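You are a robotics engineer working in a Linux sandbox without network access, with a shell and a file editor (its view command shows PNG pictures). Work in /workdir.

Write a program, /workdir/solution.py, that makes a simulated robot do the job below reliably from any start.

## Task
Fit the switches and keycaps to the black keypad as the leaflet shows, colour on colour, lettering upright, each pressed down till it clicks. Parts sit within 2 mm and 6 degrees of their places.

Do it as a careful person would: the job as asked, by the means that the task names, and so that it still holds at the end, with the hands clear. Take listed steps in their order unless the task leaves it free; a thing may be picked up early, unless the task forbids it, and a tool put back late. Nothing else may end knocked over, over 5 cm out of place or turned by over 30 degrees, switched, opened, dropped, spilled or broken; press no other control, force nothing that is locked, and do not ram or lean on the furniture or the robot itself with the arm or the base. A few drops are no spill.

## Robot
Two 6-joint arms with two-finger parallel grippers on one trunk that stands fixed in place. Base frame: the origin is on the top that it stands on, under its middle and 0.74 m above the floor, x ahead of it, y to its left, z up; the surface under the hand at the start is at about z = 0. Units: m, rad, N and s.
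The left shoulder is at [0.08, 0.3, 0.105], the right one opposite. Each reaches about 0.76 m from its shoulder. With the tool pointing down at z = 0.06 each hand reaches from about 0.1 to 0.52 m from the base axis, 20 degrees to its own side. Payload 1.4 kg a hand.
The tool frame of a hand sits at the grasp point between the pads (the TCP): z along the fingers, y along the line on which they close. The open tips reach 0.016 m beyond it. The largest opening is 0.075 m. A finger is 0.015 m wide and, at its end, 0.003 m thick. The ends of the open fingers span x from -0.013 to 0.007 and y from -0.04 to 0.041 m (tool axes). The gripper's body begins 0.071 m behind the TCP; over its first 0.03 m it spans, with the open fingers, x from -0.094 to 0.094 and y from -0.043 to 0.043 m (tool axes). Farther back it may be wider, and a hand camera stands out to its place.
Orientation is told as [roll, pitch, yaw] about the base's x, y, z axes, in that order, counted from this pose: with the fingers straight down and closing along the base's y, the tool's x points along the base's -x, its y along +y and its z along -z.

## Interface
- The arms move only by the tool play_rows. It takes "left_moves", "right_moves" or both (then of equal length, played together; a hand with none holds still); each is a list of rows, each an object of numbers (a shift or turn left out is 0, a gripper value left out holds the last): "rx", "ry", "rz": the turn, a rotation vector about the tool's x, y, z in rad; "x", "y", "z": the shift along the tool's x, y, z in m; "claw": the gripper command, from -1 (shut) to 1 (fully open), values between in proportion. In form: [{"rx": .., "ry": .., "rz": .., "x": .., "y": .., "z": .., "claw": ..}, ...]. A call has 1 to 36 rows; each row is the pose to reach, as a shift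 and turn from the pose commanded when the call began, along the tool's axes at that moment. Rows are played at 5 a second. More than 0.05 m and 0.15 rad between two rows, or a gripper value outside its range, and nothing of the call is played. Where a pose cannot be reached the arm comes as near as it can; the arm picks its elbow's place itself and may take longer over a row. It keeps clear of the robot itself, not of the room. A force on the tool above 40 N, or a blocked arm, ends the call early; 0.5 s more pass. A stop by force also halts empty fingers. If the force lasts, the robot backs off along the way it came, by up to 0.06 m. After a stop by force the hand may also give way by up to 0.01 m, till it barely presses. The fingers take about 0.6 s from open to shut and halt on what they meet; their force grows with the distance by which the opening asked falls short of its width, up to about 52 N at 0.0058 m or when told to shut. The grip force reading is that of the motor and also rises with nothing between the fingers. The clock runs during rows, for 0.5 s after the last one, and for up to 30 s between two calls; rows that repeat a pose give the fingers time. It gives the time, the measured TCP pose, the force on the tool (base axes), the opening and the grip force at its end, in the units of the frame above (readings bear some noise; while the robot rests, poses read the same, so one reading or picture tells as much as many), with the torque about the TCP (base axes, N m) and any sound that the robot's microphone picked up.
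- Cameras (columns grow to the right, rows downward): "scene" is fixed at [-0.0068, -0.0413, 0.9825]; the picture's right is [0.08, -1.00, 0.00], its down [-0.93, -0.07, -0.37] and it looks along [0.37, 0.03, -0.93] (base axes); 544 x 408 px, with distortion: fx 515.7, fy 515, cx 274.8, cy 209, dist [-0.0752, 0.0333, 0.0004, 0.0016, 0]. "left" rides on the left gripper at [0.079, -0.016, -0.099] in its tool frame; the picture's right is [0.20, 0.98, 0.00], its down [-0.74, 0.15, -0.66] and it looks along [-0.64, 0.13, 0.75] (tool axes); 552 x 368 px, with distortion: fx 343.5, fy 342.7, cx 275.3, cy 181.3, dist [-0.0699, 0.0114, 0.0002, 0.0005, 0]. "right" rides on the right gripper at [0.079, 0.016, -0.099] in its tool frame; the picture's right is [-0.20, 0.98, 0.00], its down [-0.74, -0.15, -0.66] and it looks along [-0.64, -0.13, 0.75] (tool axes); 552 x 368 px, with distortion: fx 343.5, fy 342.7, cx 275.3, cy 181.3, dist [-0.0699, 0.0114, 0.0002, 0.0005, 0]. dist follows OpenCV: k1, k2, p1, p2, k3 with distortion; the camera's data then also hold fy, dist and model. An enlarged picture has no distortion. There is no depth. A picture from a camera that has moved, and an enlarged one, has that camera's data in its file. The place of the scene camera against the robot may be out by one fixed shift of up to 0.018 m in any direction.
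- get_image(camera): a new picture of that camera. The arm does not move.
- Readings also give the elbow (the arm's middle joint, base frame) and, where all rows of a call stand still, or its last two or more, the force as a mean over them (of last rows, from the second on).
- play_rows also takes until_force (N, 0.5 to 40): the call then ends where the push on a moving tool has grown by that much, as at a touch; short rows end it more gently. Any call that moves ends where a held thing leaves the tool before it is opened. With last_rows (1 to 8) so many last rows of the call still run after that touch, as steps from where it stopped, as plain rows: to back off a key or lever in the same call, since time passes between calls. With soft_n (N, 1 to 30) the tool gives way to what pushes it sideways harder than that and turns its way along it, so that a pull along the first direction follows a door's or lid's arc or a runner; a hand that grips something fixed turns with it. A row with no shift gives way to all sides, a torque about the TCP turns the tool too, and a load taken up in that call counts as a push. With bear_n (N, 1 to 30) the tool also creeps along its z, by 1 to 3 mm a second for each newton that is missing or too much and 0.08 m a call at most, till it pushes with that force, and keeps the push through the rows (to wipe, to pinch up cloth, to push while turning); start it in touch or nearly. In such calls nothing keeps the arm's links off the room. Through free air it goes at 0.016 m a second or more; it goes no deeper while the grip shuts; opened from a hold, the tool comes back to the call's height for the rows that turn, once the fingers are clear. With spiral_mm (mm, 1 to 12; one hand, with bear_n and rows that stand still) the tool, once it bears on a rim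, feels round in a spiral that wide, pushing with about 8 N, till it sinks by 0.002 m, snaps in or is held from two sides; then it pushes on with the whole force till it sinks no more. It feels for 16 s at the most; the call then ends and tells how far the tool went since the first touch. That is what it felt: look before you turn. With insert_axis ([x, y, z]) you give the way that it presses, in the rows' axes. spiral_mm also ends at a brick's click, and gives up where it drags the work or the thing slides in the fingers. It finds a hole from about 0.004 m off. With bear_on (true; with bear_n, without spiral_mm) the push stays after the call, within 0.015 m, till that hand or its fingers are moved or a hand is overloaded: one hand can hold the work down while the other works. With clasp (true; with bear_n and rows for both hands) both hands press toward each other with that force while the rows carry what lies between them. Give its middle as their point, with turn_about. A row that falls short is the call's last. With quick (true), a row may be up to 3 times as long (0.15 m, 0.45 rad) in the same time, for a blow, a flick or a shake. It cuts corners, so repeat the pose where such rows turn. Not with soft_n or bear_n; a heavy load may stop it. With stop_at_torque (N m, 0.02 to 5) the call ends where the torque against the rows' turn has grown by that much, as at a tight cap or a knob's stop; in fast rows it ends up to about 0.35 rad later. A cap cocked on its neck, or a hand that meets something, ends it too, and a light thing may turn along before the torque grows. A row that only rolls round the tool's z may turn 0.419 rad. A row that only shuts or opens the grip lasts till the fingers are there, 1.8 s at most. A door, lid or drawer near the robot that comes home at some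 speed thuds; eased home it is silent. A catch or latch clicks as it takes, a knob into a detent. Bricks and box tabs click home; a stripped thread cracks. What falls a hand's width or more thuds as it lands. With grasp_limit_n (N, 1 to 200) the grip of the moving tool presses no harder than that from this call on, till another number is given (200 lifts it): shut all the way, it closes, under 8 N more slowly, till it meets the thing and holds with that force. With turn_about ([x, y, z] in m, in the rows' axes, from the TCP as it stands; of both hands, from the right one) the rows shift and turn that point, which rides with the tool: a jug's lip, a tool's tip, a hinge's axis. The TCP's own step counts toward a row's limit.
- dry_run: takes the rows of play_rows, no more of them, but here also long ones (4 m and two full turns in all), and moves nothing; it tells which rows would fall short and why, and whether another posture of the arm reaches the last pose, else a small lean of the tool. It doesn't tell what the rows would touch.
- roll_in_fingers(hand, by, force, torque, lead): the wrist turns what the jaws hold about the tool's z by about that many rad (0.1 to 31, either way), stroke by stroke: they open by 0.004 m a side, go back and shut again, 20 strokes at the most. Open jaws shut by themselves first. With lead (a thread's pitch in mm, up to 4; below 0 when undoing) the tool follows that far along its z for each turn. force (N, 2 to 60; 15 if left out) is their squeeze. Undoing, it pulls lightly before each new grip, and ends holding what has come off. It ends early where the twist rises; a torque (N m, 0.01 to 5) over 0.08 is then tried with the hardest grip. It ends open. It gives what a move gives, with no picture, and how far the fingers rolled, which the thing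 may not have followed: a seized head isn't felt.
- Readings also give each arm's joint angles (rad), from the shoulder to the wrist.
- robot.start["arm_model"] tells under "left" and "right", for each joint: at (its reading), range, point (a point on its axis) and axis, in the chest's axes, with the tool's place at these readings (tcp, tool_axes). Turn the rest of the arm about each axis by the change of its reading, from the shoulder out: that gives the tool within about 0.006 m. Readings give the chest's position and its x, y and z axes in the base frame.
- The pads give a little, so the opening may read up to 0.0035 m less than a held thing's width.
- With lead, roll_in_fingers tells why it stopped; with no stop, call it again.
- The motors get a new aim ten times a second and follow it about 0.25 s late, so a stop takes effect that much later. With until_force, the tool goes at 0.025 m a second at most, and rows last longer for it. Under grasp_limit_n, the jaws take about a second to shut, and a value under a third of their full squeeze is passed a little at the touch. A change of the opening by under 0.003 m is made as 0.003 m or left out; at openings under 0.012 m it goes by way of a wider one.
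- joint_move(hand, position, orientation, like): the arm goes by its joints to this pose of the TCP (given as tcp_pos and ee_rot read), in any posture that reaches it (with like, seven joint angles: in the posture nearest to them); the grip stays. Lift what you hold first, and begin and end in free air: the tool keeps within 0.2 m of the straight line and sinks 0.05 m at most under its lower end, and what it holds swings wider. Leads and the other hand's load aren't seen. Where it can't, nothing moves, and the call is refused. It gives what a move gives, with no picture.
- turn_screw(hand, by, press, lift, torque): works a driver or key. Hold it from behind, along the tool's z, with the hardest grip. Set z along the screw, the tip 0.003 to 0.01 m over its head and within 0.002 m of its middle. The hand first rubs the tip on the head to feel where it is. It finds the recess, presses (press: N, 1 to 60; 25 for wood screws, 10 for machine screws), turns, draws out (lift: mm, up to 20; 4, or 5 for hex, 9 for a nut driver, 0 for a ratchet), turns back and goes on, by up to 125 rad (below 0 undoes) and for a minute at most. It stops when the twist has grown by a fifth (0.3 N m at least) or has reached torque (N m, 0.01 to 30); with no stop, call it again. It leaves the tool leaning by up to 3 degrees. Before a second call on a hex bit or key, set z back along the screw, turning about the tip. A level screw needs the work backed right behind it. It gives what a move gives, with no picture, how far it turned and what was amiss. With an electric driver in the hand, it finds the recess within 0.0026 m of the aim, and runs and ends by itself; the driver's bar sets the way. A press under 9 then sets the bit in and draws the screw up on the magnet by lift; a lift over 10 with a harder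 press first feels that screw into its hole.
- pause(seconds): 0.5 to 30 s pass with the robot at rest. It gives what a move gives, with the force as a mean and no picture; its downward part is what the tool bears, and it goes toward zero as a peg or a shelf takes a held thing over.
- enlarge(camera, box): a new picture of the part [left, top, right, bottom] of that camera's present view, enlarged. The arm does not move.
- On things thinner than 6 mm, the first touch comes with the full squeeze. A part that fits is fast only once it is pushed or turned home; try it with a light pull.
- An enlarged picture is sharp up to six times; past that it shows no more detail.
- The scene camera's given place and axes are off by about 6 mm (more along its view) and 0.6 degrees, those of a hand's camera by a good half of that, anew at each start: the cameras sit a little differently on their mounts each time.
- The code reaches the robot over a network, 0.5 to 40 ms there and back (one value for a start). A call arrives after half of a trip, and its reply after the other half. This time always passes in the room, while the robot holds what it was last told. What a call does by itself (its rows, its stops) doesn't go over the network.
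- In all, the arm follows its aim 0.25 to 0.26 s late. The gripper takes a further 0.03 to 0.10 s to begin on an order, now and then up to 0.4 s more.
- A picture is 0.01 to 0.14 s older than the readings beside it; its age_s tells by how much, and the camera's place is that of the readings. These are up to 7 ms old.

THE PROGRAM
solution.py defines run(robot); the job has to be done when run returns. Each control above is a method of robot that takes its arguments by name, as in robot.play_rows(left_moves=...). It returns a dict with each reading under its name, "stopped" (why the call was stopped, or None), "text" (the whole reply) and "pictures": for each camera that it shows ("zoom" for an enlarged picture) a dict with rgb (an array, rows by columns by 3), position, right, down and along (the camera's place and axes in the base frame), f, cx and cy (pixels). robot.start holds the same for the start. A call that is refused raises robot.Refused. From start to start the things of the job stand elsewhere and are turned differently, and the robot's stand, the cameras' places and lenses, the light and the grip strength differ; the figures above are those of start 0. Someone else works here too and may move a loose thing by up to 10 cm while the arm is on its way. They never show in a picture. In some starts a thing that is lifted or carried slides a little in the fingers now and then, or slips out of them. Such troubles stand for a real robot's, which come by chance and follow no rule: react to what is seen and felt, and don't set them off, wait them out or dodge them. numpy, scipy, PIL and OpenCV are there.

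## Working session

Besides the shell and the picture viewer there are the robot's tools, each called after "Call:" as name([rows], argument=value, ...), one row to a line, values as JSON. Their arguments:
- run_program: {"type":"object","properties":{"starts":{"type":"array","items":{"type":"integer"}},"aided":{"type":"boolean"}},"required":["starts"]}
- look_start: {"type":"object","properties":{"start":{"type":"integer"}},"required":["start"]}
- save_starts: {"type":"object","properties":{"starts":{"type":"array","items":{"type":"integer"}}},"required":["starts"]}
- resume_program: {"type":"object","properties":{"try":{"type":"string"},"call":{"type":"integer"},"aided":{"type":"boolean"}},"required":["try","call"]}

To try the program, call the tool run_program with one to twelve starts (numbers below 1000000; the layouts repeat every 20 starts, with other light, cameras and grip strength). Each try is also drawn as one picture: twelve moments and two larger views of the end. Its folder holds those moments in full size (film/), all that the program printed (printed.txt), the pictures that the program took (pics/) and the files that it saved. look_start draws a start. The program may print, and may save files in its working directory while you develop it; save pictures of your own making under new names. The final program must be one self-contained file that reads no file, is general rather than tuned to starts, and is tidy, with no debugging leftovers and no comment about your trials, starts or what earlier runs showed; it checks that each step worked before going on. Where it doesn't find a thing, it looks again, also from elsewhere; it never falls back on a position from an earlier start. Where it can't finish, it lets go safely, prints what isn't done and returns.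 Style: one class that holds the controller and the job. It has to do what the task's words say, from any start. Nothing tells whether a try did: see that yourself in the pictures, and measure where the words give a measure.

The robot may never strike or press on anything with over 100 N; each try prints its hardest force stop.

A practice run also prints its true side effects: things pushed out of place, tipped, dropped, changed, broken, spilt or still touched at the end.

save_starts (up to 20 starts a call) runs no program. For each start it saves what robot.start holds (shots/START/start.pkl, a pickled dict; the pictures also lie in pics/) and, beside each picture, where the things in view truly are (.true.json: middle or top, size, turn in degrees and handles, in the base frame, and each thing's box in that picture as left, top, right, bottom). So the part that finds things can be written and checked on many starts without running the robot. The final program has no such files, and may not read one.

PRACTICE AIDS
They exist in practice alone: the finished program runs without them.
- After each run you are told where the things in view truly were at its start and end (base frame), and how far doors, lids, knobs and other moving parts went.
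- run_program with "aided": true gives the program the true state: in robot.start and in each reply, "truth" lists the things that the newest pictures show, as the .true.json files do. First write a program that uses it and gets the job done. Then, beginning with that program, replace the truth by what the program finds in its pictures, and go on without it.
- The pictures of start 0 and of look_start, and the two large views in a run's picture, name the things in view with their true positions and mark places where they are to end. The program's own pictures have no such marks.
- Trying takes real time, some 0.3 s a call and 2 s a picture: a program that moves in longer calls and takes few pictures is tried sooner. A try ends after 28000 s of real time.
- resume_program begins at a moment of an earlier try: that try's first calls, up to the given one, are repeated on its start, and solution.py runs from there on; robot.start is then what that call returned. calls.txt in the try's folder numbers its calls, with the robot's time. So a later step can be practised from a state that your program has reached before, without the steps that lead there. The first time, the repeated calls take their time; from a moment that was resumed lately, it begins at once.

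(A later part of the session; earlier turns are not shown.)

```bash
cd /workdir && sed -n 830,1300p core.py
```

```text
            result = max((recognise(picture, blob, kind, colour) for kind in KINDS), key=lambda r: r.evidence)
            part = next(part for part in self.parts if (part.kind, part.colour) == (result.kind, colour))
            loose = not part.seated and self.holder(part) is None
            if result.score > 0.4 and loose and -0.005 < result.pose[2, 3] - self.board < 0.06:
                self.note(part, picture, result.pose)

    def look_again(self, arm, part):
        """Measures a part where it is thought to be; its pose becomes None if it is not there."""
        pose, part.pose = part.pose, None
        place = apply(pose, 0.003 * Z)
        picture = self.picture(arm, place, 0.055)
        result = fit(picture, KINDS[part.kind].shape, pose, part.colour, search=0.005,
                     hiding=self.surroundings(picture, part, place))
        if result.score > 0.7 or result.score > 0.55 and self.on_keypad(place):
            self.note(part, picture, result.pose)
        else:
            self.examine(picture, part.colour, place)

    def scan(self, arm, keypad_too=False):
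        """Examines whatever the camera shows on the board in the colour of a part that is missing."""
        picture = self.picture(arm)
        for colour in HUES:
            parts = [part for part in self.parts if part.colour == colour]
            for blob in blobs(picture, colour_mask(picture, colour), self.board + 0.008):
                gaps = [norm(part.pose[:2, 3] - blob.place[:2]) for part in parts if part.pose is not None]
                if (len(gaps) < len(parts) and min(gaps, default=1) > 0.016 and not blob.cut and 40 < blob.area < 800
                        and self.on_board(blob.place) and (keypad_too or not self.on_keypad(blob.place, 0.01))):
                    self.examine(self.picture(arm, blob.place, 0.055), colour, blob.place)
        return picture

    def find_nests(self, arm, picture):
        """Notes the dark square frames on the board, which the fingers have to avoid."""
        ground = cv2.medianBlur(np.uint8(picture.value.clip(0, 255)), 91)
        dark = (picture.value < 0.85 * ground) & (picture.rgb.min(2) > 0.6 * picture.value)
        dark = cv2.morphologyEx(np.uint8(dark), cv2.MORPH_OPEN, np.ones((2, 2), np.uint8))
        for blob in blobs(picture, dark, self.board + 0.005):
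            if (not blob.cut and 220 < blob.area < 1300 and self.on_board(blob.place) and not self.on_keypad(blob.place)
                    and all(norm(nest[:2, 3] - blob.place[:2]) > 0.02 for nest in self.nests)):
                guess = frame(blob.place - 0.005 * Z - self.site[:3, 3]) @ self.site
                result = fit(self.picture(arm, blob.place, 0.06), NEST, guess, search=0.009, firmness=300)
                if result.score > 0.45:
                    self.nests.append(result.pose)

    def survey(self, part=None, yaw=0):
        """Looks over the whole board, or from where a part was last seen outward till it is found."""
        points = apply(self.site, [(x, -0.01, -CASE_HEIGHT) for x in np.linspace(-0.39, 0.39, 7)])
        if part and part.seen is not None:
            points = sorted([part.seen[:3, 3], *points], key=lambda point: norm(point - part.seen[:3, 3]))
        for point in points:
            arm = self.nearer_arm(point)
            self.set_opening(arm, 0.005)
            if self.look_at(arm, point, 0.3, yaw):
                picture = self.scan(arm, keypad_too=part is not None)
                if part is None:
                    self.find_nests(arm, picture)
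                elif part.pose is not None:
                    return

    def locate(self, part):
        """Makes sure that the part's pose is known; after a miss it looks from another side."""
        if part.pose is None:
            self.survey(part, (0, 60, -60, 100, -100)[part.misses])
        if part.pose is None:
            part.misses += 1
            raise RuntimeError('it was not found')
        part.misses = 0

    def measure_held(self, arm):
        """Measures how the part sits in the fingers, in which it may have swung."""
        part, kind = arm.part, KINDS[arm.part.kind]
        picture = self.picture(arm, apply(self.hand(arm) @ arm.held, 0.003 * Z), 0.045)
        hand, results = self.hand(arm), []
        shape, hiding = kind.shape + LETTER * part.lettered, self.surroundings(picture, part, hand[:3, 3])
        for lean in (0, -9, 9, -18, 18, -30, 30, -45, 45):
            results.append(fit(picture, shape, hand @ turned(Y, lean) @ arm.held, part.colour, 0.005, hiding))
            results.append(fit(picture, shape, results[-1].pose, part.colour, hiding=hiding))
            best = max(results, key=lambda result: result.score)
            if best.score > kind.match:
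                break
        arm.sure = best.score > 0.5
        if not arm.sure:
            if self.opening(arm) < kind.width[0] - 4 * MM:
                raise RuntimeError('it is no longer in the fingers')
            return
        unread = part.kind == 'cap' and not part.lettered and tilt(best.pose) < 45
        upright = read_letter(picture, best.pose, part.colour) if unread else None
        part.lettered |= upright is not None
        part.seen = best.pose if upright is None else upright
        arm.held = inv(hand) @ part.seen

    def measure_keypad(self, arm, place):
        """The keypad's pose as seen from here, which takes in what the calibration misses."""
        picture = self.picture(arm, place, 0.11)
        hiding = picture.hand + [body for part in self.parts if part.seated or part is arm.part
                                 for body in moved(KINDS[part.kind].shape[:4], part.seen, HIDING)]
        result = fit(picture, PRINT, self.keypad, search=0.004, hiding=hiding, firmness=100)
        if result.score < 0.7 or norm(offset(result.pose, self.keypad)[3:]) > 0.06:
            self.glide(arm, raised(self.hand(arm), HOVER))
            self.follow_keypad()
            raise RuntimeError('the keypad was not where it had been')
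        return result.pose

    # ------------------------------------------------------------ choosing grips and places

    def grip_costs(self, arm, part, poses, hands, without):
        """How awkward it is to hold the part at each pose by each grip; infinite where it cannot be done."""
        hands = poses[:, None] @ hands
        costs = np.full(hands.shape[:2], np.inf)
        index = np.argwhere((hands[..., 2, 2] < -0.6) & (abs(hands[..., 2, 1]) < 0.4))
        hands = hands[tuple(index.T)]
        room = leeway(arm, self.posture(arm, raised(hands, [[0], [HOVER]]))).min(0)
        index, hands, room = index[room > 0.04], hands[room > 0.04], room[room > 0.04]
        points = self.hand_points(arm, KINDS[part.kind].width[1] + 2 * PLAY)
        near, far = (self.clearance(self.height_map(arm, margin, without), hands, points) for margin in (MM, 6 * MM))
        costs[tuple(index.T)] = (np.interp(room, (0.04, 0.2), (2, 0)) + 1.5 * (far < MM) + 1 + hands[:, 2, 2]
                                 + np.interp(near, (-6 * MM, MM, 1.5 * MM, 3 * MM), (200, 40, 1.5, 0), left=np.inf))
        return costs

    def goals(self, part, keypad):
        """The poses in which the part is home."""
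        home = keypad @ frame((self.sockets[part.colour], 0, KINDS[part.kind].seat))
        return home @ turned(Z, [0, 90, 180, 270] if part.kind == 'switch' else [0])

    def seat_costs(self, arm, part, hands, short=0.0):
        """Like grip_costs at the goals, or short of them; the fingers must stand nearly upright, across the row."""
        goals = raised(self.goals(part, self.keypad), short)
        costs = self.grip_costs(arm, part, goals, hands, [p.name for p in self.parts if p.seated or p is part])
        placed = inv(self.keypad) @ goals[:, None] @ hands
        lean = 180 - tilt(placed)
        return np.where((abs(placed[..., 1, 1]) > 0.9) & (lean < 24) & (costs < 10), costs + lean / 12, np.inf)

    def perches(self, part):
        """Poses on free places of the board in which the part may be put down."""
        heights = self.height_map(None, 30 * MM, [part.name])
        across, along = np.meshgrid(np.arange(-0.36, 0.37, 0.01), np.arange(-0.1, 0.11, 0.01))
        places = apply(self.site, np.c_[across.ravel(), along.ravel(), np.full(along.size, -CASE_HEIGHT)])
        places = places[self.clearance(heights, frame(places), np.zeros((1, 3))) > -MM]
        chosen = {norm(places[:, :2] - (0.26, y), axis=1).argmin() for y in np.arange(-0.36, 0.25, 0.09)}
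        kind = KINDS[part.kind]
        rests = [raised(pose, -apply(pose, corners(kind.shape))[:, 2].min()) for pose in turned(Y, [*kind.perches])]
        return product(frame(places[sorted(chosen)]), turned(Z, np.arange(0, 360, 30)), rests)

    def plan(self, part):
        """The cost of getting the part home from each grip of each arm, and from each perch."""
        kind, perches = KINDS[part.kind], self.perches(part)
        finish = np.array([self.seat_costs(arm, part, kind.grips.poses).min(0) for arm in self.arms])
        holds = np.array([self.grip_costs(arm, part, perches, kind.grips.poses, [part.name]) for arm in self.arms])
        detour = 3 * sum(norm(perches[:, :3, 3] - pose[:3, 3], axis=1) for pose in (part.seen, self.keypad))
        rests = np.array([[*kind.perches].index(rest) for rest in kind.perches.values()])
        from_grip = finish
        for _ in range(4):
            from_rest = REGRIP + detour + (holds + kind.grips.costs + from_grip[:, None]).min((0, 2))
            from_perch = (from_rest.reshape(-1, len(rests))[:, rests] + 2 * (rests != range(len(rests)))).ravel()
            from_grip = np.minimum(finish, (holds + from_perch[:, None]).min(1))
        return Record(perches=perches, from_perch=from_perch, from_grip=from_grip)

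    def choose_grip(self, part, plan):
        """The arm and the hand's pose that take the part best."""
        grips = KINDS[part.kind].grips
        hands = part.seen @ grips.poses
        costs = plan.from_grip + grips.costs + [
            self.grip_costs(arm, part, part.pose[None], grips.poses, [part.name])[0]
            + 0.7 * (norm(offset(raised(hands, HOVER), self.hand(arm)) / np.repeat([0.012, 0.06], 3), axis=1) > 1)
            for arm in self.arms]
        if not costs.min() < 45:
            raise RuntimeError('no grip on it leads to its socket')
        arm, grip = np.unravel_index(costs.argmin(), costs.shape)
        return self.arms[arm], hands[grip]

    # ------------------------------------------------------------ handling the parts

    def shut(self, arm, part):
        """Shuts the fingers and tells whether they hold the part; if not, they open again."""
        narrow, wide = KINDS[part.kind].width
        self.set_opening(arm, 0)
        holding = narrow - 4 * MM < self.opening(arm) < wide + 2 * MM
        if not holding:
            self.set_opening(arm, max(self.opening(arm), wide) + 2 * PLAY)
        return holding

    def pick_up(self, part):
        """Grips the part and lifts it."""
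        plan = self.plan(part)
        arm, hand = self.choose_grip(part, plan)
        for _ in range(4):
            self.set_opening(arm, KINDS[part.kind].width[1] + 2 * PLAY)
            self.travel(arm, self.posture(arm, raised(hand, HOVER)))
            self.look_again(arm, part)
            if part.pose is None:
                raise RuntimeError('it is no longer where it was')
            arm, hand = self.choose_grip(part, plan)
            error = offset(raised(hand, HOVER), self.hand(arm))
            if norm(error[:3]) < 0.012 and norm(error[3:]) < 0.12:
                break
        else:
            raise RuntimeError('the hand did not come over it')
        self.glide(arm, raised(hand, HOVER - 0.008), hand)
        self.align(arm, hand, 1.2 * MM)
        if not self.shut(arm, part):
            raise RuntimeError('the fingers did not close on it')
        arm.part, arm.held, part.pose = part, inv(self.hand(arm)) @ part.seen, None
        self.glide(arm, raised(hand, HOVER))
        self.measure_held(arm)

    def let_go(self, arm, pose):
        """Takes the push off the part, leaves it at that pose and lifts the open fingers clear."""
        part = arm.part
        self.play(arm, 3 * [self.joints(arm) + arm.sag])
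        self.set_opening(arm, KINDS[part.kind].width[1] + 2 * PLAY)
        part.pose, arm.part = pose, None
        self.glide(arm, raised(self.hand(arm), HOVER))

    def put_down(self, arm):
        """Sets the part on the perch from which it gets home best."""
        part, plan = arm.part, self.plan(arm.part)
        costs = self.grip_costs(arm, part, plan.perches, inv(arm.held)[None], [part.name])[:, 0]
        costs += np.minimum(plan.from_perch, 500)
        if np.isinf(costs.min()):
            raise RuntimeError('there is no place to put it down')
        pose = plan.perches[costs.argmin()]
        self.travel(arm, self.posture(arm, raised(pose @ inv(arm.held), HOVER)))
        self.measure_held(arm)
        if self.grip_costs(arm, part, pose[None], inv(arm.held)[None], [part.name]).min() > costs.min():
            raise RuntimeError('it has shifted in the fingers')
        hand = pose @ inv(arm.held)
        self.glide(arm, raised(hand, 4 * MM))
        self.align(arm, raised(hand, 4 * MM), 3 * MM)
        self.glide(arm, raised(hand, -3 * MM), step=MM)
        self.let_go(arm, pose)
        self.look_again(arm, part)

    def shoulder_step(self, arm, joints):
        """The step of the shoulder joint alone that lifts the hand by 1 mm."""
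        return np.eye(6)[1] * MM / self.jacobian(arm, joints)[2, 1]

    def line_up(self, arm, index):
        """Brings the part over its socket, from where the shoulder alone can lower it in.

        Returns the hand's height with the part home.
        """
        part = arm.part
        for tolerance in np.linspace(0.7, 1.5, 12) * MM:
            self.measure_held(arm)
            if not arm.sure:
                break
            home = self.goals(part, self.measure_keypad(arm, part.seen[:3, 3]))[index] @ inv(arm.held)
            entry = self.posture(arm, raised(home, KINDS[part.kind].travel))
            gap = (self.hand(arm) - self.hand(arm, entry))[2, 3] / MM
            above = self.hand(arm, entry + np.clip(gap, 3, 5) * self.shoulder_step(arm, entry))
            error = offset(above, self.hand(arm))
            if norm(error[:2]) < tolerance and abs(error[2]) < 2 * MM and norm(error[3:]) < 0.04:
                return home[2, 3]
            if norm(error[:3]) > 3 * MM or norm(error[3:]) > 0.06:
                self.glide(arm, above)
            else:
                self.align(arm, above, 0.6 * MM, tries=2)
        raise RuntimeError('it could not be lined up with its socket')

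    def press(self, arm, height, most):
        """Lowers the hand to that height and pushes harder and harder; tells whether something clicked."""
        start, gap = self.joints(arm), (self.hand(arm)[2, 3] - height) / MM
        path = start - np.outer(np.linspace(0, gap, int(abs(gap)) + 3)[1:], self.shoulder_step(arm, start))
        self.follow(arm, path)
        yielding = -self.jacobian(arm, path[-1])[2] / STIFFNESS
        command = path[-1] + arm.sag + np.sign(yielding) * arm.slack * (0, 1, 1, 0, 0, 0)
        for force in range(6, most + 1, 6):
            text = self.play(arm, command + np.outer(force + np.array([-4, -2, 0, 0]), yielding))
            if 'snap' in text or 'click' in text:
                return True
            if self.hand(arm)[2, 3] - height > 3.8 * MM:
                raise RuntimeError('it caught on the rim of its socket')
        return False

    def seat(self, arm, index):
        """Sets the part into its socket and presses it as far as the grip allows."""
        part = arm.part
        goal = self.goals(part, self.keypad)[index]
        self.travel(arm, self.posture(arm, raised(goal @ inv(arm.held), HOVER)))
        part.clicked = self.press(arm, self.line_up(arm, index), 18)
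        self.let_go(arm, goal)
        self.check_seat(arm, part)

    def push_home(self, part):
        """Presses with shut fingertips on a part that stands in its socket; tells whether it does stand there."""
        top = corners(KINDS[part.kind].shape)[:, 2].max()
        hands = product(frame(top * Z), turned(Z, [0, 180]), turned(Y, np.arange(-20, 21, 5)), DOWN)
        costs = np.array([self.seat_costs(arm, part, hands)[0] for arm in self.arms])
        side, choice = np.unravel_index(costs.argmin(), costs.shape)
        arm, hand = self.arms[side], self.goals(part, self.keypad)[0] @ hands[choice]
        self.set_opening(arm, 0.03)
        self.travel(arm, self.posture(arm, raised(hand, HOVER)))
        keypad, height = self.check_seat(arm, part)
        if not part.seated and (height < 4 * MM or part.clicked and part.pose is not None):
            hand = self.goals(part, keypad)[0] @ hands[choice]
            self.set_opening(arm, 0)
            self.glide(arm, raised(hand, 6 * MM))
            self.align(arm, raised(hand, 6 * MM), MM)
            part.clicked |= self.press(arm, hand[2, 3], 30)
            self.glide(arm, raised(hand, HOVER))
            self.set_opening(arm, 0.03)
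            self.check_seat(arm, part, 3 * MM if part.clicked else 1.2 * MM)
            return True
        return part.seated or part.pose is None

    def check_seat(self, arm, part, tolerance=0.8 * MM):
        """Looks whether the part is home.

        Returns the keypad's pose and how far the part stands proud, infinite if it is not in its socket.
        A camera judges distance poorly, so the part is taken to be where the line of sight passes the socket.
        """
        self.look_again(arm, part)
        keypad, height = self.measure_keypad(arm, part.seen[:3, 3]), np.inf
        if part.pose is not None:
            goals = self.goals(part, keypad)[0] @ turned(Z, [0] if part.lettered else [0, 90, 180, 270])
            error = min(offset(part.seen, goals), key=norm)
            sight = part.seen[:3, 3] - (self.hand(arm) @ arm.camera)[:3, 3]
            place = error[:3] - sight * (error[:2] @ sight[:2]) / (sight[:2] @ sight[:2])
            if norm(place[:2]) < 2 * MM and place[2] > -2 * MM and norm(error[3:]) < 0.2:
                height = place[2]
        if height < tolerance:
            part.seated = True
            part.pose = part.seen = self.goals(part, self.keypad)[0]
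        return keypad, height

    # ------------------------------------------------------------ the course of the job

    def settle(self):
        """Finds out what each hand still holds, lifts it if it is low and brings it to rest."""
        for arm in self.arms:
            if arm.part and not self.shut(arm, arm.part):
                arm.part.seen, arm.part = self.hand(arm) @ arm.held, None
            if self.hand(arm)[2, 3] < self.board + CASE_HEIGHT + HOVER:
                self.glide(arm, raised(self.hand(arm), HOVER))
            self.hold_still(arm)

    def attempt(self, step, *arguments):
        """Runs a step and tells whether it went without trouble."""
        try:
            if self.unsettled:
                self.settle()
            step(*arguments)
            self.unsettled = False
        except (RuntimeError, ValueError, self.robot.Refused) as trouble:
            print(f'trouble: {trouble}')
            self.unsettled = True
        return not self.unsettled

    def prepare(self):
        """Calibrates both hands and finds the keypad, the parts and what else stands on the board."""
        for arm in self.arms:
            self.find_camera(arm)
        self.views = []
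        self.add_view(*self.search_keypad(
            [np.array([0.31, y, self.board]) for y in (-0.13, -0.22, -0.04, -0.31, 0.05, -0.4, 0.14, 0.23)]))
        for arm in self.arms:
            self.calibrate_arm(arm)
        self.survey()

    def advance(self, part):
        """Takes the next step that brings the part home."""
        arm = self.holder(part)
        if arm is None:
            self.locate(part)
            near = norm(part.seen[:2, 3] - self.goals(part, self.keypad)[0, :2, 3]) < 7 * MM
            if not (near and self.push_home(part)):
                self.pick_up(part)
            return
        costs = self.seat_costs(arm, part, inv(arm.held)[None], short=2 * MM)
        if costs.min() < np.inf and arm.sure and (part.lettered or part.kind == 'switch'):
            self.seat(arm, costs.argmin())
        else:
            self.put_down(arm)

    def fit_part(self, part):
        """Works on the part till it is home, or else leaves it on the board."""
        for _ in range(30):
            if not part.seated and part.misses < 5:
                self.attempt(self.advance, part)
        for _ in range(3):
            if self.holder(part):
                self.attempt(lambda: self.holder(part) and self.put_down(self.holder(part)))

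    def park(self):
        for arm in self.arms:
            self.move_over(arm, arm.park)

    def run(self):
        if any(self.attempt(self.prepare) for _ in range(3)):
            for part in self.parts:
                below = [other for other in self.parts if other.colour == part.colour][0]
                if part is below or below.seated:
                    self.fit_part(part)
        any(self.attempt(self.park) for _ in range(3))
        undone = [part.name for part in self.parts if not part.seated]
        print('not done: ' + ', '.join(undone) if undone else 'all switches and caps are home')
```

```bash
cd /workdir && cat tail.py full.py edit.py tr.sh t2.py ld.py
```

```text
# ================= dev only =================
import pickle, time, os, traceback
np.set_printoptions(precision=2, suppress=True, linewidth=170)
LOG, FITS = [], []
def overlay(picture, shape, pose, hiding=None):
    im = np.clip(picture.rgb[..., ::-1], 0, 255).astype(np.uint8).copy()
    pts = contour(picture, shape, pose, picture.hand if hiding is None else hiding)[0]
    for u in project(picture, pose, pts): cv2.circle(im, tuple(int(v) for v in u * 16), 10, (255, 0, 255), -1, shift=4)
    return im
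def ypr(T): return np.r_[T[:3, 3] * 1e3, tilt(T), np.degrees(np.arctan2(T[1, 0], T[0, 0])) if tilt(T) < 8 else np.degrees(np.arctan2(T[1, 2], T[0, 2]))]
def mmdeg(e): return np.r_[e[:3] * 1e3, np.degrees(e[3:])]
_fit = fit
def fit(picture, shape, pose, colour=None, *a, **k):
    k.update(zip(('search', 'hiding'), a))
    r = _fit(picture, shape, pose, colour, **k)
    FITS.append((picture.n, shape, pose, colour, k, r)); return r
PICS = {}
class Dev(KeypadJob):
    def call(self, control, **a):
        r = super().call(control, **a)
        LOG.append(dict(name=control, args=a, reply={k: v for k, v in r.items() if k != 'pictures'}, cmd=[None if x.command is None else x.command.copy() for x in self.arms]))
        extra = [l for l in r['text'].split('\n') if l and not l.startswith(('time_s', 'left', 'right', 'chest')) and control != 'enlarge']
        if extra or r.get('stopped'): print('  #%d' % len(LOG), control, r.get('stopped'), extra)
        return r
    def picture(self, arm, point=None, width=None):
        p = super().picture(arm, point, width); p.n = len(LOG); p.side = arm.side; p.q = self.joints(arm)
        PICS[p.n] = Record(**{**vars(p), 'rgb': cv2.imencode('.png', np.clip(p.rgb, 0, 255).astype(np.uint8))[1], 'value': None}); return p
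    def dump(self):
        pickle.dump(dict(log=LOG, fits=FITS, pics=PICS, state=self.state()), open('log.pkl', 'wb'))
    def state(self): return {k: v for k, v in vars(self).items() if k not in ('robot', 'readings')}
    def report(self):
        for a in self.arms:
            e = np.array([mmdeg(offset(self.hand(a, q) @ s, self.keypad)) for b, q, s in self.views if b is a])
            print(a.side, 'views', len(e), 'rms', np.sqrt((e ** 2).mean(0)), 'off', np.degrees(a.offsets), 'tips', mmdeg(offset(inv(TIPS) @ a.tips, np.eye(4))), 'slack', a.slack * 1e3, 'sag', a.sag * 1e3)
        print('keypad', ypr(self.keypad), list(self.sockets))
        print('nests', [apply(inv(self.keypad), n[:3, 3]).round(4).tolist() for n in self.nests])
        for p in self.parts: print(p.name, None if p.pose is None else ypr(p.pose), p.lettered)
def resume(robot, d):
    import glob
    job = Dev.__new__(Dev); vars(job).update(pickle.load(open(glob.glob('/workdir/runs/%s*/log.pkl' % d)[0], 'rb'))['state'])
    job.robot, job.readings, job.tools = robot, {}, {}; job.call('pause', seconds=0.5); return job
def now(job): return '%4.0fs #%-3d' % (job.readings.get('time_s', 0), len(LOG))
def trace(name, after):
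    plain = getattr(KeypadJob, name)
    def wrapped(self, *a, **k):
        n = len(LOG); r = plain(self, *a, **k); print(now(self), name, after(self, r, len(LOG) - n, *a)); return r
    setattr(Dev, name, wrapped)
def held(H):
    G = inv(H); return 'at %s lean %.0f side %.1f' % ((H[:3, 3] * 1e3).round(1), np.degrees(np.arctan2(H[0, 2], -H[2, 2])), np.degrees(np.arcsin(H[1, 2])))
def truth(job, part):
    t = [t for t in LOG[-1]['reply'].get('truth', []) if t['name'] == part.name.replace('switch', 'key switch').replace('cap', 'keycap')]
    return 'TRUE %s yaw %s tilt %s' % (t[0]['centre'], t[0]['yaw'], t[0]['tilt']) if t else ''
trace('align', lambda s, r, n, arm, hand, tol: '%d tries, left %s' % (n, mmdeg(offset(hand, s.hand(arm))).round(1)))
trace('note', lambda s, r, n, p, pic, pose: '%s %s gap %.1f %s score %.2f %s' % (p.name, ypr(p.pose).round(1), (p.seen - p.pose)[2, 3] * 1e3, 'F' * p.lettered, max(f[5].score for f in FITS[-9:] if f[0] == pic.n), truth(s, p)))
trace('check_seat', lambda s, r, n, arm, part, *a: '%s seated %s clicked %s height %.2f' % (part.name, part.seated, part.clicked, r[1] * 1e3))
trace('push_home', lambda s, r, n, part: r)
trace('follow_keypad', lambda s, r, n: ypr(s.keypad))
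trace('line_up', lambda s, r, n, arm, i: 'calls %d' % n)
trace('measure_held', lambda s, r, n, arm: '%s open %.1f score %.2f fits %d %s' % (held(arm.held), s.opening(arm) * 1e3, max(f[5].score for f in FITS[-20:] if f[0] == len(LOG)), sum(f[0] == len(LOG) for f in FITS[-20:]), truth(s, arm.part)))
trace('measure_keypad', lambda s, r, n, arm, place: '%s score %.2f' % (mmdeg(offset(r, s.keypad)).round(1), FITS[-1][5].score))
trace('choose_grip', lambda s, r, n, part, plan: '%s %s hand tilt %.0f yaw %.0f' % (r[0].side, held(inv(r[1]) @ part.seen), np.degrees(np.arcsin(-r[1][2, 0])), np.degrees(np.arctan2(-r[1][1, 0], -r[1][0, 0]))))
def press(self, arm, height, most):
    plain, H = self.play, self.hand(arm); H[2, 3] = height
    def play(a, c):
        r = plain(a, c); print('   push', mmdeg(offset(self.hand(arm), H)).round(1), self.readings[arm.side + '_ft_force'], 'open %.1f' % (self.opening(arm) * 1e3)); return r
    self.play = play
    try: return KeypadJob.press(self, arm, height, most)
    finally: del self.play
Dev.press = press
def run(robot):
    import sys
    out, sys.stdout = sys.stdout, open('trace.txt', 'w', buffering=1)
    job = Dev(robot); t = time.time()
    try: job.run()
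    except Exception as e: traceback.print_exc(file=sys.stdout); print('CRASH', repr(e), file=out)
    finally:
        job.dump(); sys.stdout = out
        print('real %.0f cpu %.0f' % (time.time() - t, time.process_time()), now(job), 'not done', sum(not p.seated for p in job.parts))
import re
class Src:
    def __init__(s,f='core.py'): s.f=f; s.s=open(f).read()
    def rep(s,a,b):
        assert s.s.count(a)==1,(s.s.count(a),a); s.s=s.s.replace(a,b)
    def method(s,name,new):
        m=re.search(r'\n    def %s\(.*?(?=\n\n    (def |# ---|@static)|\n\n\n|\n*\Z)'%name,s.s,re.S); assert m,name
        s.s=s.s[:m.start()]+('\n'+new.strip('\n') if new else '')+s.s[m.end()+(0 if new else 1):]
    def function(s,name,new):
        m=re.search(r'\ndef %s\(.*?(?=\n\n\n|\n*\Z)'%name,s.s,re.S); assert m,name
        s.s=s.s[:m.start()]+'\n'+new.strip('\n')+s.s[m.end():]
    def save(s): open(s.f,'w').write(s.s)
#!/bin/bash
# troubles of runs: tr.sh 026 [starts]
r=$1; shift; for d in $(if [ $# -gt 0 ]; then for s in "$@"; do echo runs/${r}_start$s; done; else ls -d runs/${r}_start*; fi); do echo "== $d"
grep -nE '^trouble|seated False|push_home|follow_keypad|heard: (pop|thud)|Traceback|Error' $d/trace.txt | sed 's/: stopped in row [0-9]* ([a-z]* hand)//; s/; the commanded.*//' | cut -c1-120 | awk '{k=$0; sub(/^[0-9]+:/,"",k); if(k!=p) {if(c>1)print "   x" c; print; c=0}; c++; p=k} END{if(c>1)print "   x" c}' | head -${N:-14}; done
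exec(open('ld.py').read())
def revive(d):
    D=load(d,[]); job=Dev.__new__(Dev); vars(job).update(D['state']); job.readings={}
    for l in D['log']: job.readings.update(l['reply'])
    return D,job
if __name__=='__main__':
  for d,side in (('024_start3',1),('024_start4',1),('024_start6',1),('024_start5',0)):
    D,job=revive(d); arm=job.arms[side]
    q=job.joints(arm); H=job.hand(arm); print(d,'q',q,'hand',H[:3,3],'tilt',180-tilt(H),'open',job.opening(arm))
    heights=job.height_map(arm,12*MM); pts=job.hand_points(arm,job.opening(arm))
    lifts = np.outer(np.arange(0, 0.7, 0.1), -np.eye(6)[1])
    print(' at start',job.clearance(heights,job.hand(arm,q+lifts),pts), 'min x',apply(H,pts)[:,0].min(),'max y',apply(H,pts)[:,1].max())
    path=np.linspace(q,arm.park,12)
    print(job.clearance(heights,job.hand(arm,path[:,None]+lifts),pts).max(1))
import os; os.environ['OMP_NUM_THREADS']='1'; os.environ['OPENBLAS_NUM_THREADS']='1'
exec(open('/workdir/core.py').read()+open('/workdir/tail.py').read())
import glob,sys,json
def load(d,ns=None):
    D=pickle.load(open(glob.glob('/workdir/runs/%s*/log.pkl'%d)[0],'rb'))
    for n,p in D['pics'].items():
        if ns is None or n in ns: p.rgb=(p.rgb if p.rgb.ndim==3 else cv2.imdecode(p.rgb,1)).astype(np.float32); p.value=p.rgb.max(2)
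    return D
def sheet(ims,name='a',cols=4,sc=0.75):
    ims=[cv2.resize(cv2.resize(i,(552,368)),None,fx=sc,fy=sc,interpolation=cv2.INTER_AREA) for i in ims]
    while len(ims)%cols: ims.append(ims[0]*0)
    cv2.imwrite('/workdir/v/%s.png'%name,np.vstack([np.hstack(ims[i:i+cols]) for i in range(0,len(ims),cols)]))
def label(im,t): cv2.putText(im,t,(4,20),0,0.7,(0,255,255),2); return im
def best(D,ns=None):
    out=[]
    for n,p in D['pics'].items():
        if ns is not None and n not in ns: continue
        fs=[f for f in D['fits'] if f[0]==n]
        if fs:
            f=max(fs,key=lambda f:f[5].score*(0.5 if len(f[1])==5 else 1)); out.append(label(overlay(p,f[1],f[5].pose,f[4].get('hiding')),'%d %.2f'%(n,f[5].score)))
        else: out.append(label(p.rgb[...,::-1].astype(np.uint8).copy(),str(n)))
    return out
```

```bash
cd /workdir && N=30 ./tr.sh 026 3 4 5 11 10; ls runs | tail -12; ls runs/026_start3
```

```text
== runs/026_start3
23:trouble: the fingers did not close on it
   x8
222:trouble: row 1 steps farther than a row can; nothing moved
   x151
== runs/026_start4
20:trouble: it is no longer where it was
289:1126s #536 check_seat green cap seated False clicked False height inf
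291:trouble: no grip on it leads to its socket
   x28
338:1263s #622 check_seat blue cap seated False clicked False height 1.31
341:1267s #626 check_seat blue cap seated False clicked False height 1.34
349:1288s #636 push_home True
== runs/026_start5
152:trouble: it caught on the rim of its socket
234: 906s #437 check_seat red cap seated False clicked False height inf
235:trouble: it was not found
   x5
261:1313s #641 check_seat yellow cap seated False clicked False height inf
264:1317s #645 check_seat yellow cap seated False clicked False height inf
265:1317s #645 push_home False
297:1380s #685 check_seat yellow cap seated False clicked False height inf
300:1384s #689 check_seat yellow cap seated False clicked False height inf
301:1384s #689 push_home False
302:trouble: no grip on it leads to its socket
305:1391s #695 check_seat yellow cap seated False clicked False height inf
306:1391s #695 push_home False
307:trouble: no grip on it leads to its socket
310:1397s #701 check_seat yellow cap seated False clicked False height inf
311:1397s #701 push_home False
312:trouble: no grip on it leads to its socket
315:1404s #707 check_seat yellow cap seated False clicked False height inf
316:1404s #707 push_home False
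317:trouble: no grip on it leads to its socket
320:1410s #713 check_seat yellow cap seated False clicked False height inf
321:1410s #713 push_home False
322:trouble: no grip on it leads to its socket
325:1416s #719 check_seat yellow cap seated False clicked False height inf
326:1416s #719 push_home False
327:trouble: no grip on it leads to its socket
330:1423s #725 check_seat yellow cap seated False clicked False height inf
331:1423s #725 push_home False
332:trouble: no grip on it leads to its socket
335:1429s #731 check_seat yellow cap seated False clicked False height inf
== runs/026_start11
87:trouble: it is no longer where it was
111: 609s #279 check_seat green switch seated False clicked True height 3.22
115: 613s #283 push_home True
269:trouble: it is no longer where it was
270:trouble: the left arm is at the end of its reach
   x62
== runs/026_start10
111:trouble: row 1 steps farther than a row can; nothing moved
132:trouble: the hand did not come over it
025_start5
025_start6
025_start8
025_start9
026_start1
026_start10
026_start11
026_start3
026_start4
026_start5
026_start6
026_start8
calls.txt
film
film.png
log.pkl
pics
printed.txt
solution.py
trace.txt
```

```bash
cd /workdir && cut -c1-170 runs/026_start1/trace.txt | sed -n 1,140p
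```

```text
 144s #54  note yellow switch [411.  223.4  13.  102.  155.3] gap -3.0  score 0.78 TRUE [0.397, 0.227, 0.013] yaw 156.0 tilt 102
 144s #55  note green switch [ 309.4  132.7   13.1  102.1 -105.7] gap -1.8  score 0.73 TRUE [0.298, 0.132, 0.013] yaw -105.0 tilt 102
 144s #56  note blue switch [438.4 139.9  13.1 102.5 -24.6] gap -5.2  score 0.75 TRUE [0.426, 0.144, 0.013] yaw -22.0 tilt 102
 151s #64  note red switch [366.5  51.7  13.4 101.7 -64.8] gap -6.6  score 0.46 TRUE [0.352, 0.054, 0.013] yaw -60.0 tilt 102
 151s #65  note green cap [414.6 -75.    5.1   0.2 -67.2] gap -4.7 F score 1.00 TRUE [0.402, -0.07, 0.012] yaw -67.0 tilt 0
 151s #66  note blue cap [351.7  15.    5.2   0.3 -92.9] gap -3.4 F score 1.00 TRUE [0.34, 0.018, 0.012] yaw -93.0 tilt 0
 157s #73  note red cap [ 422.5 -208.8    5.2    0.4   69.8] gap -4.0 F score 1.00 TRUE [0.412, -0.203, 0.012] yaw 70.0 tilt 0
 157s #74  note orange switch [ 380.8 -218.8   13.   101.7   69. ] gap -2.6  score 0.71 TRUE [0.373, -0.213, 0.013] yaw 69.0 tilt 102
 172s #80  note yellow cap [ 327.3 -280.9    5.1    0.1  -40.8] gap -1.4 F score 0.96 TRUE [0.318, -0.277, 0.012] yaw -40.0 tilt 0
 177s #85  note orange cap [ 321.9 -399.3    5.3    1.2  -41.8] gap -0.7 F score 0.86 TRUE [0.312, -0.394, 0.012] yaw -40.0 tilt 0
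 187s #95  choose_grip right at [-0.3  0.   0.1] lean 65 side 0.0 hand tilt 37 yaw 113
 198s #99  note red switch [359.9  53.   13.1 102.6 -60.7] gap -0.0  score 0.88 TRUE [0.352, 0.054, 0.013] yaw -60.0 tilt 102
 198s #99  choose_grip right at [-0.3  0.   2.1] lean 65 side 0.0 hand tilt 38 yaw 119
 209s #102 align 2 tries, left [ 0.3  1.1  0.9  0.3 -0.1  0.1]
 213s #105 measure_held at [-1.3  0.4  0.8] lean 63 side 8.1 open 14.4 score 0.66 fits 4 TRUE [0.35, 0.051, 0.033] yaw -65.0 tilt 100
 221s #107 measure_held at [-1.2 -0.2  0.7] lean 63 side 11.4 open 14.4 score 0.78 fits 2 TRUE [0.236, 0.008, 0.039] yaw 152.0 tilt 31
 224s #108 align 0 tries, left [-0.4 -2.3  0.5 -0.2  0.2 -0.3]
 233s #113 note red switch [244.5   7.5  13.   30.2 -30.4] gap 0.6  score 0.82 TRUE [0.237, 0.01, 0.016] yaw 150.0 tilt 30
 233s #113 choose_grip right at [0.  0.  2.3] lean -0 side -0.0 hand tilt 30 yaw 150
 240s #116 note red switch [244.    8.1  12.9  30.5 -29.6] gap -0.3  score 0.77 TRUE [0.237, 0.01, 0.016] yaw 150.0 tilt 30
 240s #116 choose_grip right at [-0.  -0.   2.3] lean -0 side 0.0 hand tilt 31 yaw 149
 248s #118 align 1 tries, left [-0.8 -0.9  0.8 -0.4 -0.2 -0.2]
 252s #121 measure_held at [-0.6  0.   1.5] lean -0 side -0.3 open 12.9 score 0.72 fits 2 TRUE [0.236, 0.007, 0.041] yaw 149.0 tilt 30
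 258s #123 measure_held at [-0.5  0.   1.5] lean -0 side 0.0 open 12.9 score 0.75 fits 2 TRUE [0.295, -0.029, 0.054] yaw 90.0 tilt 1
 258s #124 measure_keypad [-0.4 -0.  -0.   0.  -0.  -0. ] score 0.98
 261s #126 measure_held at [-0.5 -0.   1.5] lean -0 side 0.5 open 12.9 score 0.74 fits 2 TRUE [0.292, -0.029, 0.037] yaw 90.0 tilt 1
 261s #127 measure_keypad [-0.  -0.   0.2  0.  -0.1 -0.2] score 0.96
 264s #129 measure_held at [-0.4  0.   1.4] lean -0 side 0.5 open 12.9 score 0.73 fits 2 TRUE [0.295, -0.03, 0.038] yaw 90.0 tilt 0
 264s #130 measure_keypad [-0.6  1.  -0.4  0.1 -0.  -0.1] score 0.96
 271s #132 align 2 tries, left [-0.4  0.1  0.5 -0.1 -0.   0.2]
 271s #133 measure_held at [-0.6 -0.   1.6] lean -0 side 0.5 open 12.9 score 0.72 fits 2 TRUE [0.295, -0.027, 0.037] yaw 90.0 tilt 1
 271s #134 measure_keypad [-0.6  0.1  0.1 -0.  -0.  -0.1] score 0.98
 271s #134 line_up calls 12
   push [ 0.4 -0.1  3.4 -0.7  0.3  0. ] [-1.4, -0.9, 1.1] open 12.9
   push [-0.7 -0.3 -0.2 -1.   0.5  0.2] [-0.2, 1.3, 8.9] open 12.9
  #137 play_rows None ['heard: snap']
   push [-0.9  0.2 -1.7 -1.   0.5  0.2] [1.2, 1.4, 13.5] open 12.9
 284s #141 note red switch [303.2 -29.8  24.8   0.2  89.6] gap 0.0  score 0.75 TRUE [0.295, -0.028, 0.029] yaw 90.0 tilt 0
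 284s #142 measure_keypad [-1.   0.8 -0.6 -0.  -0.   0. ] score 0.98
 284s #142 check_seat red switch seated True clicked True height 0.23
 284s #142 choose_grip left at [-0.3  0.  -1.8] lean 60 side -0.0 hand tilt 42 yaw -25
 297s #146 note yellow switch [411.  224.7  13.  102.1 155.6] gap 0.3  score 0.83 TRUE [0.397, 0.227, 0.013] yaw 156.0 tilt 102
 297s #146 choose_grip left at [-0.3  0.   0.2] lean 60 side -0.0 hand tilt 42 yaw -24
 304s #148 align 1 tries, left [-0.2  0.3 -0.1  0.   0.6  0.2]
 309s #151 measure_held at [-1.   0.1  0.3] lean 59 side -0.1 open 14.4 score 0.70 fits 2 TRUE [0.397, 0.232, 0.038] yaw 163.0 tilt 102
 316s #153 measure_held at [-0.7  0.1 -0.2] lean 59 side -0.0 open 14.4 score 0.74 fits 2 TRUE [0.236, 0.008, 0.042] yaw 31.0 tilt 31
 320s #154 align 0 tries, left [ 0.6  0.7 -0.6  0.1  0.2  0.1]
 329s #159 note yellow switch [ 242.9    7.5   13.    29.5 -148.9] gap -1.4  score 0.70 TRUE [0.235, 0.008, 0.016] yaw 30.0 tilt 30
 329s #159 choose_grip right at [ 0.  -0.   2.3] lean -0 side -0.0 hand tilt 30 yaw 29
 343s #163 note yellow switch [ 246.5    6.6   12.9   30.3 -150.3] gap -0.1  score 0.78 TRUE [0.235, 0.008, 0.016] yaw 30.0 tilt 30
 343s #163 choose_grip right at [0.  0.  2.3] lean 0 side 0.0 hand tilt 30 yaw 30
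 356s #167 align 3 tries, left [0.2 1.  0.4 0.3 0.3 0.2]
 361s #170 measure_held at [-1.4  0.   1.9] lean -0 side -0.1 open 12.9 score 0.78 fits 2 TRUE [0.235, 0.008, 0.042] yaw 31.0 tilt 31
 367s #172 measure_held at [-0.6  0.3  0.6] lean 1 side -0.6 open 12.9 score 0.68 fits 2 TRUE [0.293, -0.049, 0.052] yaw 90.0 tilt 1
 367s #173 measure_keypad [-0.1  0.2 -0.2  0.1 -0.1 -0.1] score 0.99
 370s #175 measure_held at [-1.3  0.   1.7] lean 0 side 0.1 open 12.9 score 0.69 fits 2 TRUE [0.295, -0.046, 0.038] yaw 90.0 tilt 1
 370s #176 measure_keypad [ 0.2 -0.2  0.1  0.2 -0.1  0. ] score 1.00
 378s #178 align 2 tries, left [-0.1  0.2  0.3  0.1 -0.3 -0.3]
 378s #179 measure_held at [-1.1  0.1  1.5] lean 0 side 0.2 open 12.9 score 0.68 fits 2 TRUE [0.294, -0.048, 0.038] yaw 91.0 tilt 1
 378s #180 measure_keypad [ 0.9 -0.9  0.2  0.1 -0.2 -0.1] score 0.99
 385s #182 align 2 tries, left [ 0.6 -0.7  0.4 -0.2  0.   0.3]
 385s #183 measure_held at [-1.3  0.   1.7] lean 0 side 0.3 open 12.9 score 0.69 fits 2 TRUE [0.295, -0.047, 0.038] yaw 90.0 tilt 1
 385s #184 measure_keypad [ 0.3 -0.5  0.2  0.1 -0.2 -0. ] score 0.99
 385s #184 line_up calls 13
   push [ 1.  -0.2  3.9 -0.7  0.2  0.1] [-1.5, -0.9, 1.0] open 12.9
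   push [ 1.4 -0.8  0.2 -1.1  0.4  0.1] [0.1, 0.7, 10.5] open 12.9
   push [ 1.4 -1.  -0.4 -1.2  0.5  0. ] [-0.3, -1.2, 11.2] open 12.9
  #188 play_rows None ['heard: snap']
   push [ 1.1 -0.8 -1.5 -1.2  0.6  0.1] [-0.2, -0.1, 15.3] open 12.9
 399s #192 note yellow switch [304.3 -50.8  24.7   0.4  -0.5] gap 0.0  score 0.72 TRUE [0.295, -0.048, 0.029] yaw 90.0 tilt 0
 399s #193 measure_keypad [ 0.2  0.1 -0.8  0.2 -0.3 -0.1] score 1.00
 399s #193 check_seat yellow switch seated True clicked True height -0.20
 399s #193 choose_grip left at [ 0.3  0.  -1.9] lean -75 side -0.0 hand tilt -27 yaw -106
 414s #197 note green switch [ 307.7  134.7   13.1  102.5 -105.5] gap 0.0  score 0.82 TRUE [0.298, 0.132, 0.013] yaw -105.0 tilt 102
 414s #197 choose_grip left at [ 0.3 -0.  -1.9] lean -75 side 0.0 hand tilt -28 yaw -106
 418s #198 align 0 tries, left [-0.2 -0.9  0.5  0.3 -0.1 -0.1]
 423s #201 measure_held at [-0.8  0.1 -2.9] lean -76 side 0.3 open 14.4 score 0.85 fits 2 TRUE [0.296, 0.132, 0.038] yaw -104.0 tilt 103
 433s #204 measure_held at [-0.6  0.1 -3. ] lean -76 side 0.0 open 14.4 score 0.87 fits 2 TRUE [0.241, 0.01, 0.039] yaw 37.0 tilt 101
 437s #205 align 0 tries, left [ 0.2  0.1  0.5 -0.1  0.   0.1]
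 446s #210 note green switch [243.2   7.7  13.1 102.5  30.4] gap -1.9  score 0.88 TRUE [0.238, 0.009, 0.013] yaw 31.0 tilt 102
 446s #210 choose_grip left at [ 0.3 -0.  -1.9] lean -75 side 0.0 hand tilt -27 yaw 31
 450s #213 note green switch [243.7   7.5  13.1 102.4  30.5] gap -1.2  score 0.87 TRUE [0.238, 0.009, 0.013] yaw 31.0 tilt 102
 450s #213 choose_grip left at [ 0.3  0.  -1.9] lean -75 side -0.0 hand tilt -27 yaw 31
 454s #214 align 0 tries, left [ 0.5 -0.9  0.9 -0.4  0.1  0. ]
 459s #217 measure_held at [ 0.9  0.1 -2.7] lean -75 side -0.8 open 14.4 score 0.79 fits 2 TRUE [0.238, 0.01, 0.037] yaw 32.0 tilt 102
 470s #220 measure_held at [ 1.1  0.1 -3. ] lean -75 side -0.8 open 14.4 score 0.79 fits 2 TRUE [0.234, 0.009, 0.042] yaw 61.0 tilt 30
 474s #221 align 0 tries, left [-0.2  0.6  0.8 -0.2  0.1  0.1]
 482s #226 note green switch [ 243.8    5.    13.    29.3 -119.5] gap -1.3  score 0.63 TRUE [0.235, 0.007, 0.016] yaw 61.0 tilt 30
 482s #226 choose_grip right at [0.  0.  2.3] lean -0 side -0.0 hand tilt 29 yaw 60
 499s #230 note green switch [ 245.5    7.1   12.9   30.3 -120.3] gap -0.2  score 0.76 TRUE [0.235, 0.007, 0.016] yaw 61.0 tilt 30
 499s #230 choose_grip right at [0.  0.  2.3] lean 0 side 0.0 hand tilt 30 yaw 60
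 502s #231 align 0 tries, left [ 0.8 -0.6  0.5  0.1 -0.4 -0.3]
 507s #234 measure_held at [-0.4 -0.   1.6] lean -0 side 0.4 open 12.9 score 0.70 fits 2 TRUE [0.237, 0.005, 0.041] yaw 61.0 tilt 30
 512s #236 measure_held at [-0.2  0.1  1.2] lean 0 side -0.5 open 12.9 score 0.73 fits 2 TRUE [0.294, -0.072, 0.053] yaw 90.0 tilt 0
 512s #237 measure_keypad [-0.8  0.7 -0.5  0.3  0.1 -0.1] score 0.98
 515s #239 measure_held at [-0.3 -0.   1.4] lean 0 side 0.6 open 12.9 score 0.69 fits 2 TRUE [0.295, -0.066, 0.039] yaw 90.0 tilt 2
 515s #240 measure_keypad [ 0.  -0.1  0.   0.2 -0.   0.1] score 0.98
 520s #241 align 1 tries, left [-0.5 -0.   0.1  0.1  0.8 -0.6]
 520s #242 measure_held at [-0.3  0.   1.4] lean -0 side 0.1 open 12.9 score 0.69 fits 2 TRUE [0.295, -0.068, 0.039] yaw 91.0 tilt 1
 520s #243 measure_keypad [ 0.1 -0.1  0.3  0.3 -0.  -0.1] score 0.98
 520s #243 line_up calls 8
   push [ 0.6 -0.5  1.6 -1.2  0.6  0. ] [-0.3, -0.5, 0.8] open 12.9
   push [ 0.8 -0.7  0.  -1.1  0.8 -0. ] [-0.7, 0.3, 7.2] open 12.9
  #246 play_rows None ['heard: snap']
   push [ 0.3 -0.5 -1.3 -1.1  0.8 -0. ] [0.8, 0.5, 11.0] open 12.9
 532s #250 note green switch [303.  -70.   24.3   0.1   0.3] gap 0.0  score 0.77 TRUE [0.295, -0.068, 0.029] yaw 91.0 tilt 0
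 532s #251 measure_keypad [-0.8  0.7 -0.9  0.2  0.  -0.1] score 0.96
 532s #251 check_seat green switch seated True clicked True height -0.28
 532s #251 choose_grip left at [ 0.3  0.  -2.1] lean -115 side -0.0 hand tilt 12 yaw -24
 546s #255 note blue switch [434.7 142.9  13.1  97.7 -22.3] gap -0.6  score 0.62 TRUE [0.426, 0.144, 0.013] yaw -22.0 tilt 102
 546s #255 choose_grip left at [ 0.3  0.  -2.1] lean -105 side -0.0 hand tilt 7 yaw -22
 554s #257 align 1 tries, left [ 0.6  0.6  0.7 -0.  -0.1  0.1]
 559s #260 measure_held at [-1.   0.2 -2.4] lean -103 side -0.9 open 14.4 score 0.55 fits 18 TRUE [0.426, 0.143, 0.036] yaw -24.0 tilt 102
 567s #262 measure_held at [-0.9  0.2 -2.5] lean -102 side -0.1 open 14.4 score 0.66 fits 6 TRUE [0.242, 0.008, 0.038] yaw 31.0 tilt 108
 574s #264 align 1 tries, left [ 0.8  0.6 -0.1 -0.3  0.   0.1]
 584s #269 note blue switch [242.    5.8  13.1 102.4  29.9] gap -1.4  score 0.96 TRUE [0.236, 0.009, 0.013] yaw 30.0 tilt 102
 584s #269 choose_grip left at [ 0.3  0.  -1.9] lean -75 side -0.0 hand tilt -27 yaw 30
 589s #272 note blue switch [241.8   7.8  13.1 102.4  29.7] gap -1.5  score 0.84 TRUE [0.236, 0.009, 0.013] yaw 30.0 tilt 102
 589s #272 choose_grip left at [ 0.3  0.  -1.9] lean -75 side 0.0 hand tilt -27 yaw 30
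 597s #274 align 1 tries, left [ 0.4  0.6 -0.1  0.5 -0.4 -0.2]
 601s #277 measure_held at [ 0.9  0.1 -2.7] lean -75 side -0.3 open 14.4 score 0.79 fits 2 TRUE [0.235, 0.01, 0.038] yaw 28.0 tilt 101
 612s #280 measure_held at [ 1.   0.  -2.9] lean -75 side -0.2 open 14.4 score 0.81 fits 2 TRUE [0.233, 0.009, 0.041] yaw 60.0 tilt 30
 622s #283 align 2 tries, left [ 1.4  0.2  0.2 -0.1 -0.1  0.1]
 631s #288 note blue switch [ 239.2    0.4   13.2   25.  -121.3] gap -2.7  score 0.57 TRUE [0.234, 0.008, 0.016] yaw 60.0 tilt 30
 631s #288 choose_grip right at [-0.   0.   2.3] lean 0 side -0.0 hand tilt 25 yaw 56
 647s #292 note blue switch [ 245.     6.8   12.9   30.4 -121.4] gap -0.1  score 0.77 TRUE [0.234, 0.008, 0.016] yaw 60.0 tilt 30
 647s #292 choose_grip right at [-0.   0.   2.3] lean 0 side 0.0 hand tilt 30 yaw 59
 654s #294 align 1 tries, left [ 0.3 -1.1 -0.5 -0.1 -0.  -0.1]
 659s #297 measure_held at [-0.1 -0.   1.9] lean -0 side 0.4 open 12.9 score 0.68 fits 2 TRUE [0.234, 0.005, 0.039] yaw 61.0 tilt 30
 664s #299 measure_held at [-0.   0.   1.6] lean 0 side 0.2 open 12.9 score 0.71 fits 2 TRUE [0.295, -0.088, 0.052] yaw 90.0 tilt 1
 664s #300 measure_keypad [-0.1 -0.  -0.2  0.   0.  -0. ] score 0.98
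 667s #302 measure_held at [-0.1 -0.   1.8] lean -0 side 0.4 open 12.9 score 0.74 fits 2 TRUE [0.295, -0.086, 0.038] yaw 90.0 tilt 1
 667s #303 measure_keypad [ 0.3 -0.5  0.2  0.1  0.1  0.1] score 0.98
 674s #305 align 2 tries, left [-1.4 -0.9  0.1  0.2  0.9 -0.2]
 674s #306 measure_held at [-0.1  0.   1.8] lean 0 side 0.2 open 12.9 score 0.75 fits 2 TRUE [0.296, -0.087, 0.038] yaw 90.0 tilt 1
 674s #307 measure_keypad [ 0.3 -0.5  0.4  0.   0.1  0.1] score 0.98
 674s #307 line_up calls 9
   push [-0.9 -1.2  0.7 -1.2  0.8 -0. ] [-0.7, -0.4, 1.6] open 12.9
   push [ 0.2 -1.8  0.1 -1.2  0.9 -0.1] [0.4, 0.7, 7.6] open 12.9
   push [-0.1 -1.7 -0.2 -1.2  0.9 -0.1] [-0.1, -0.6, 11.2] open 12.9
```

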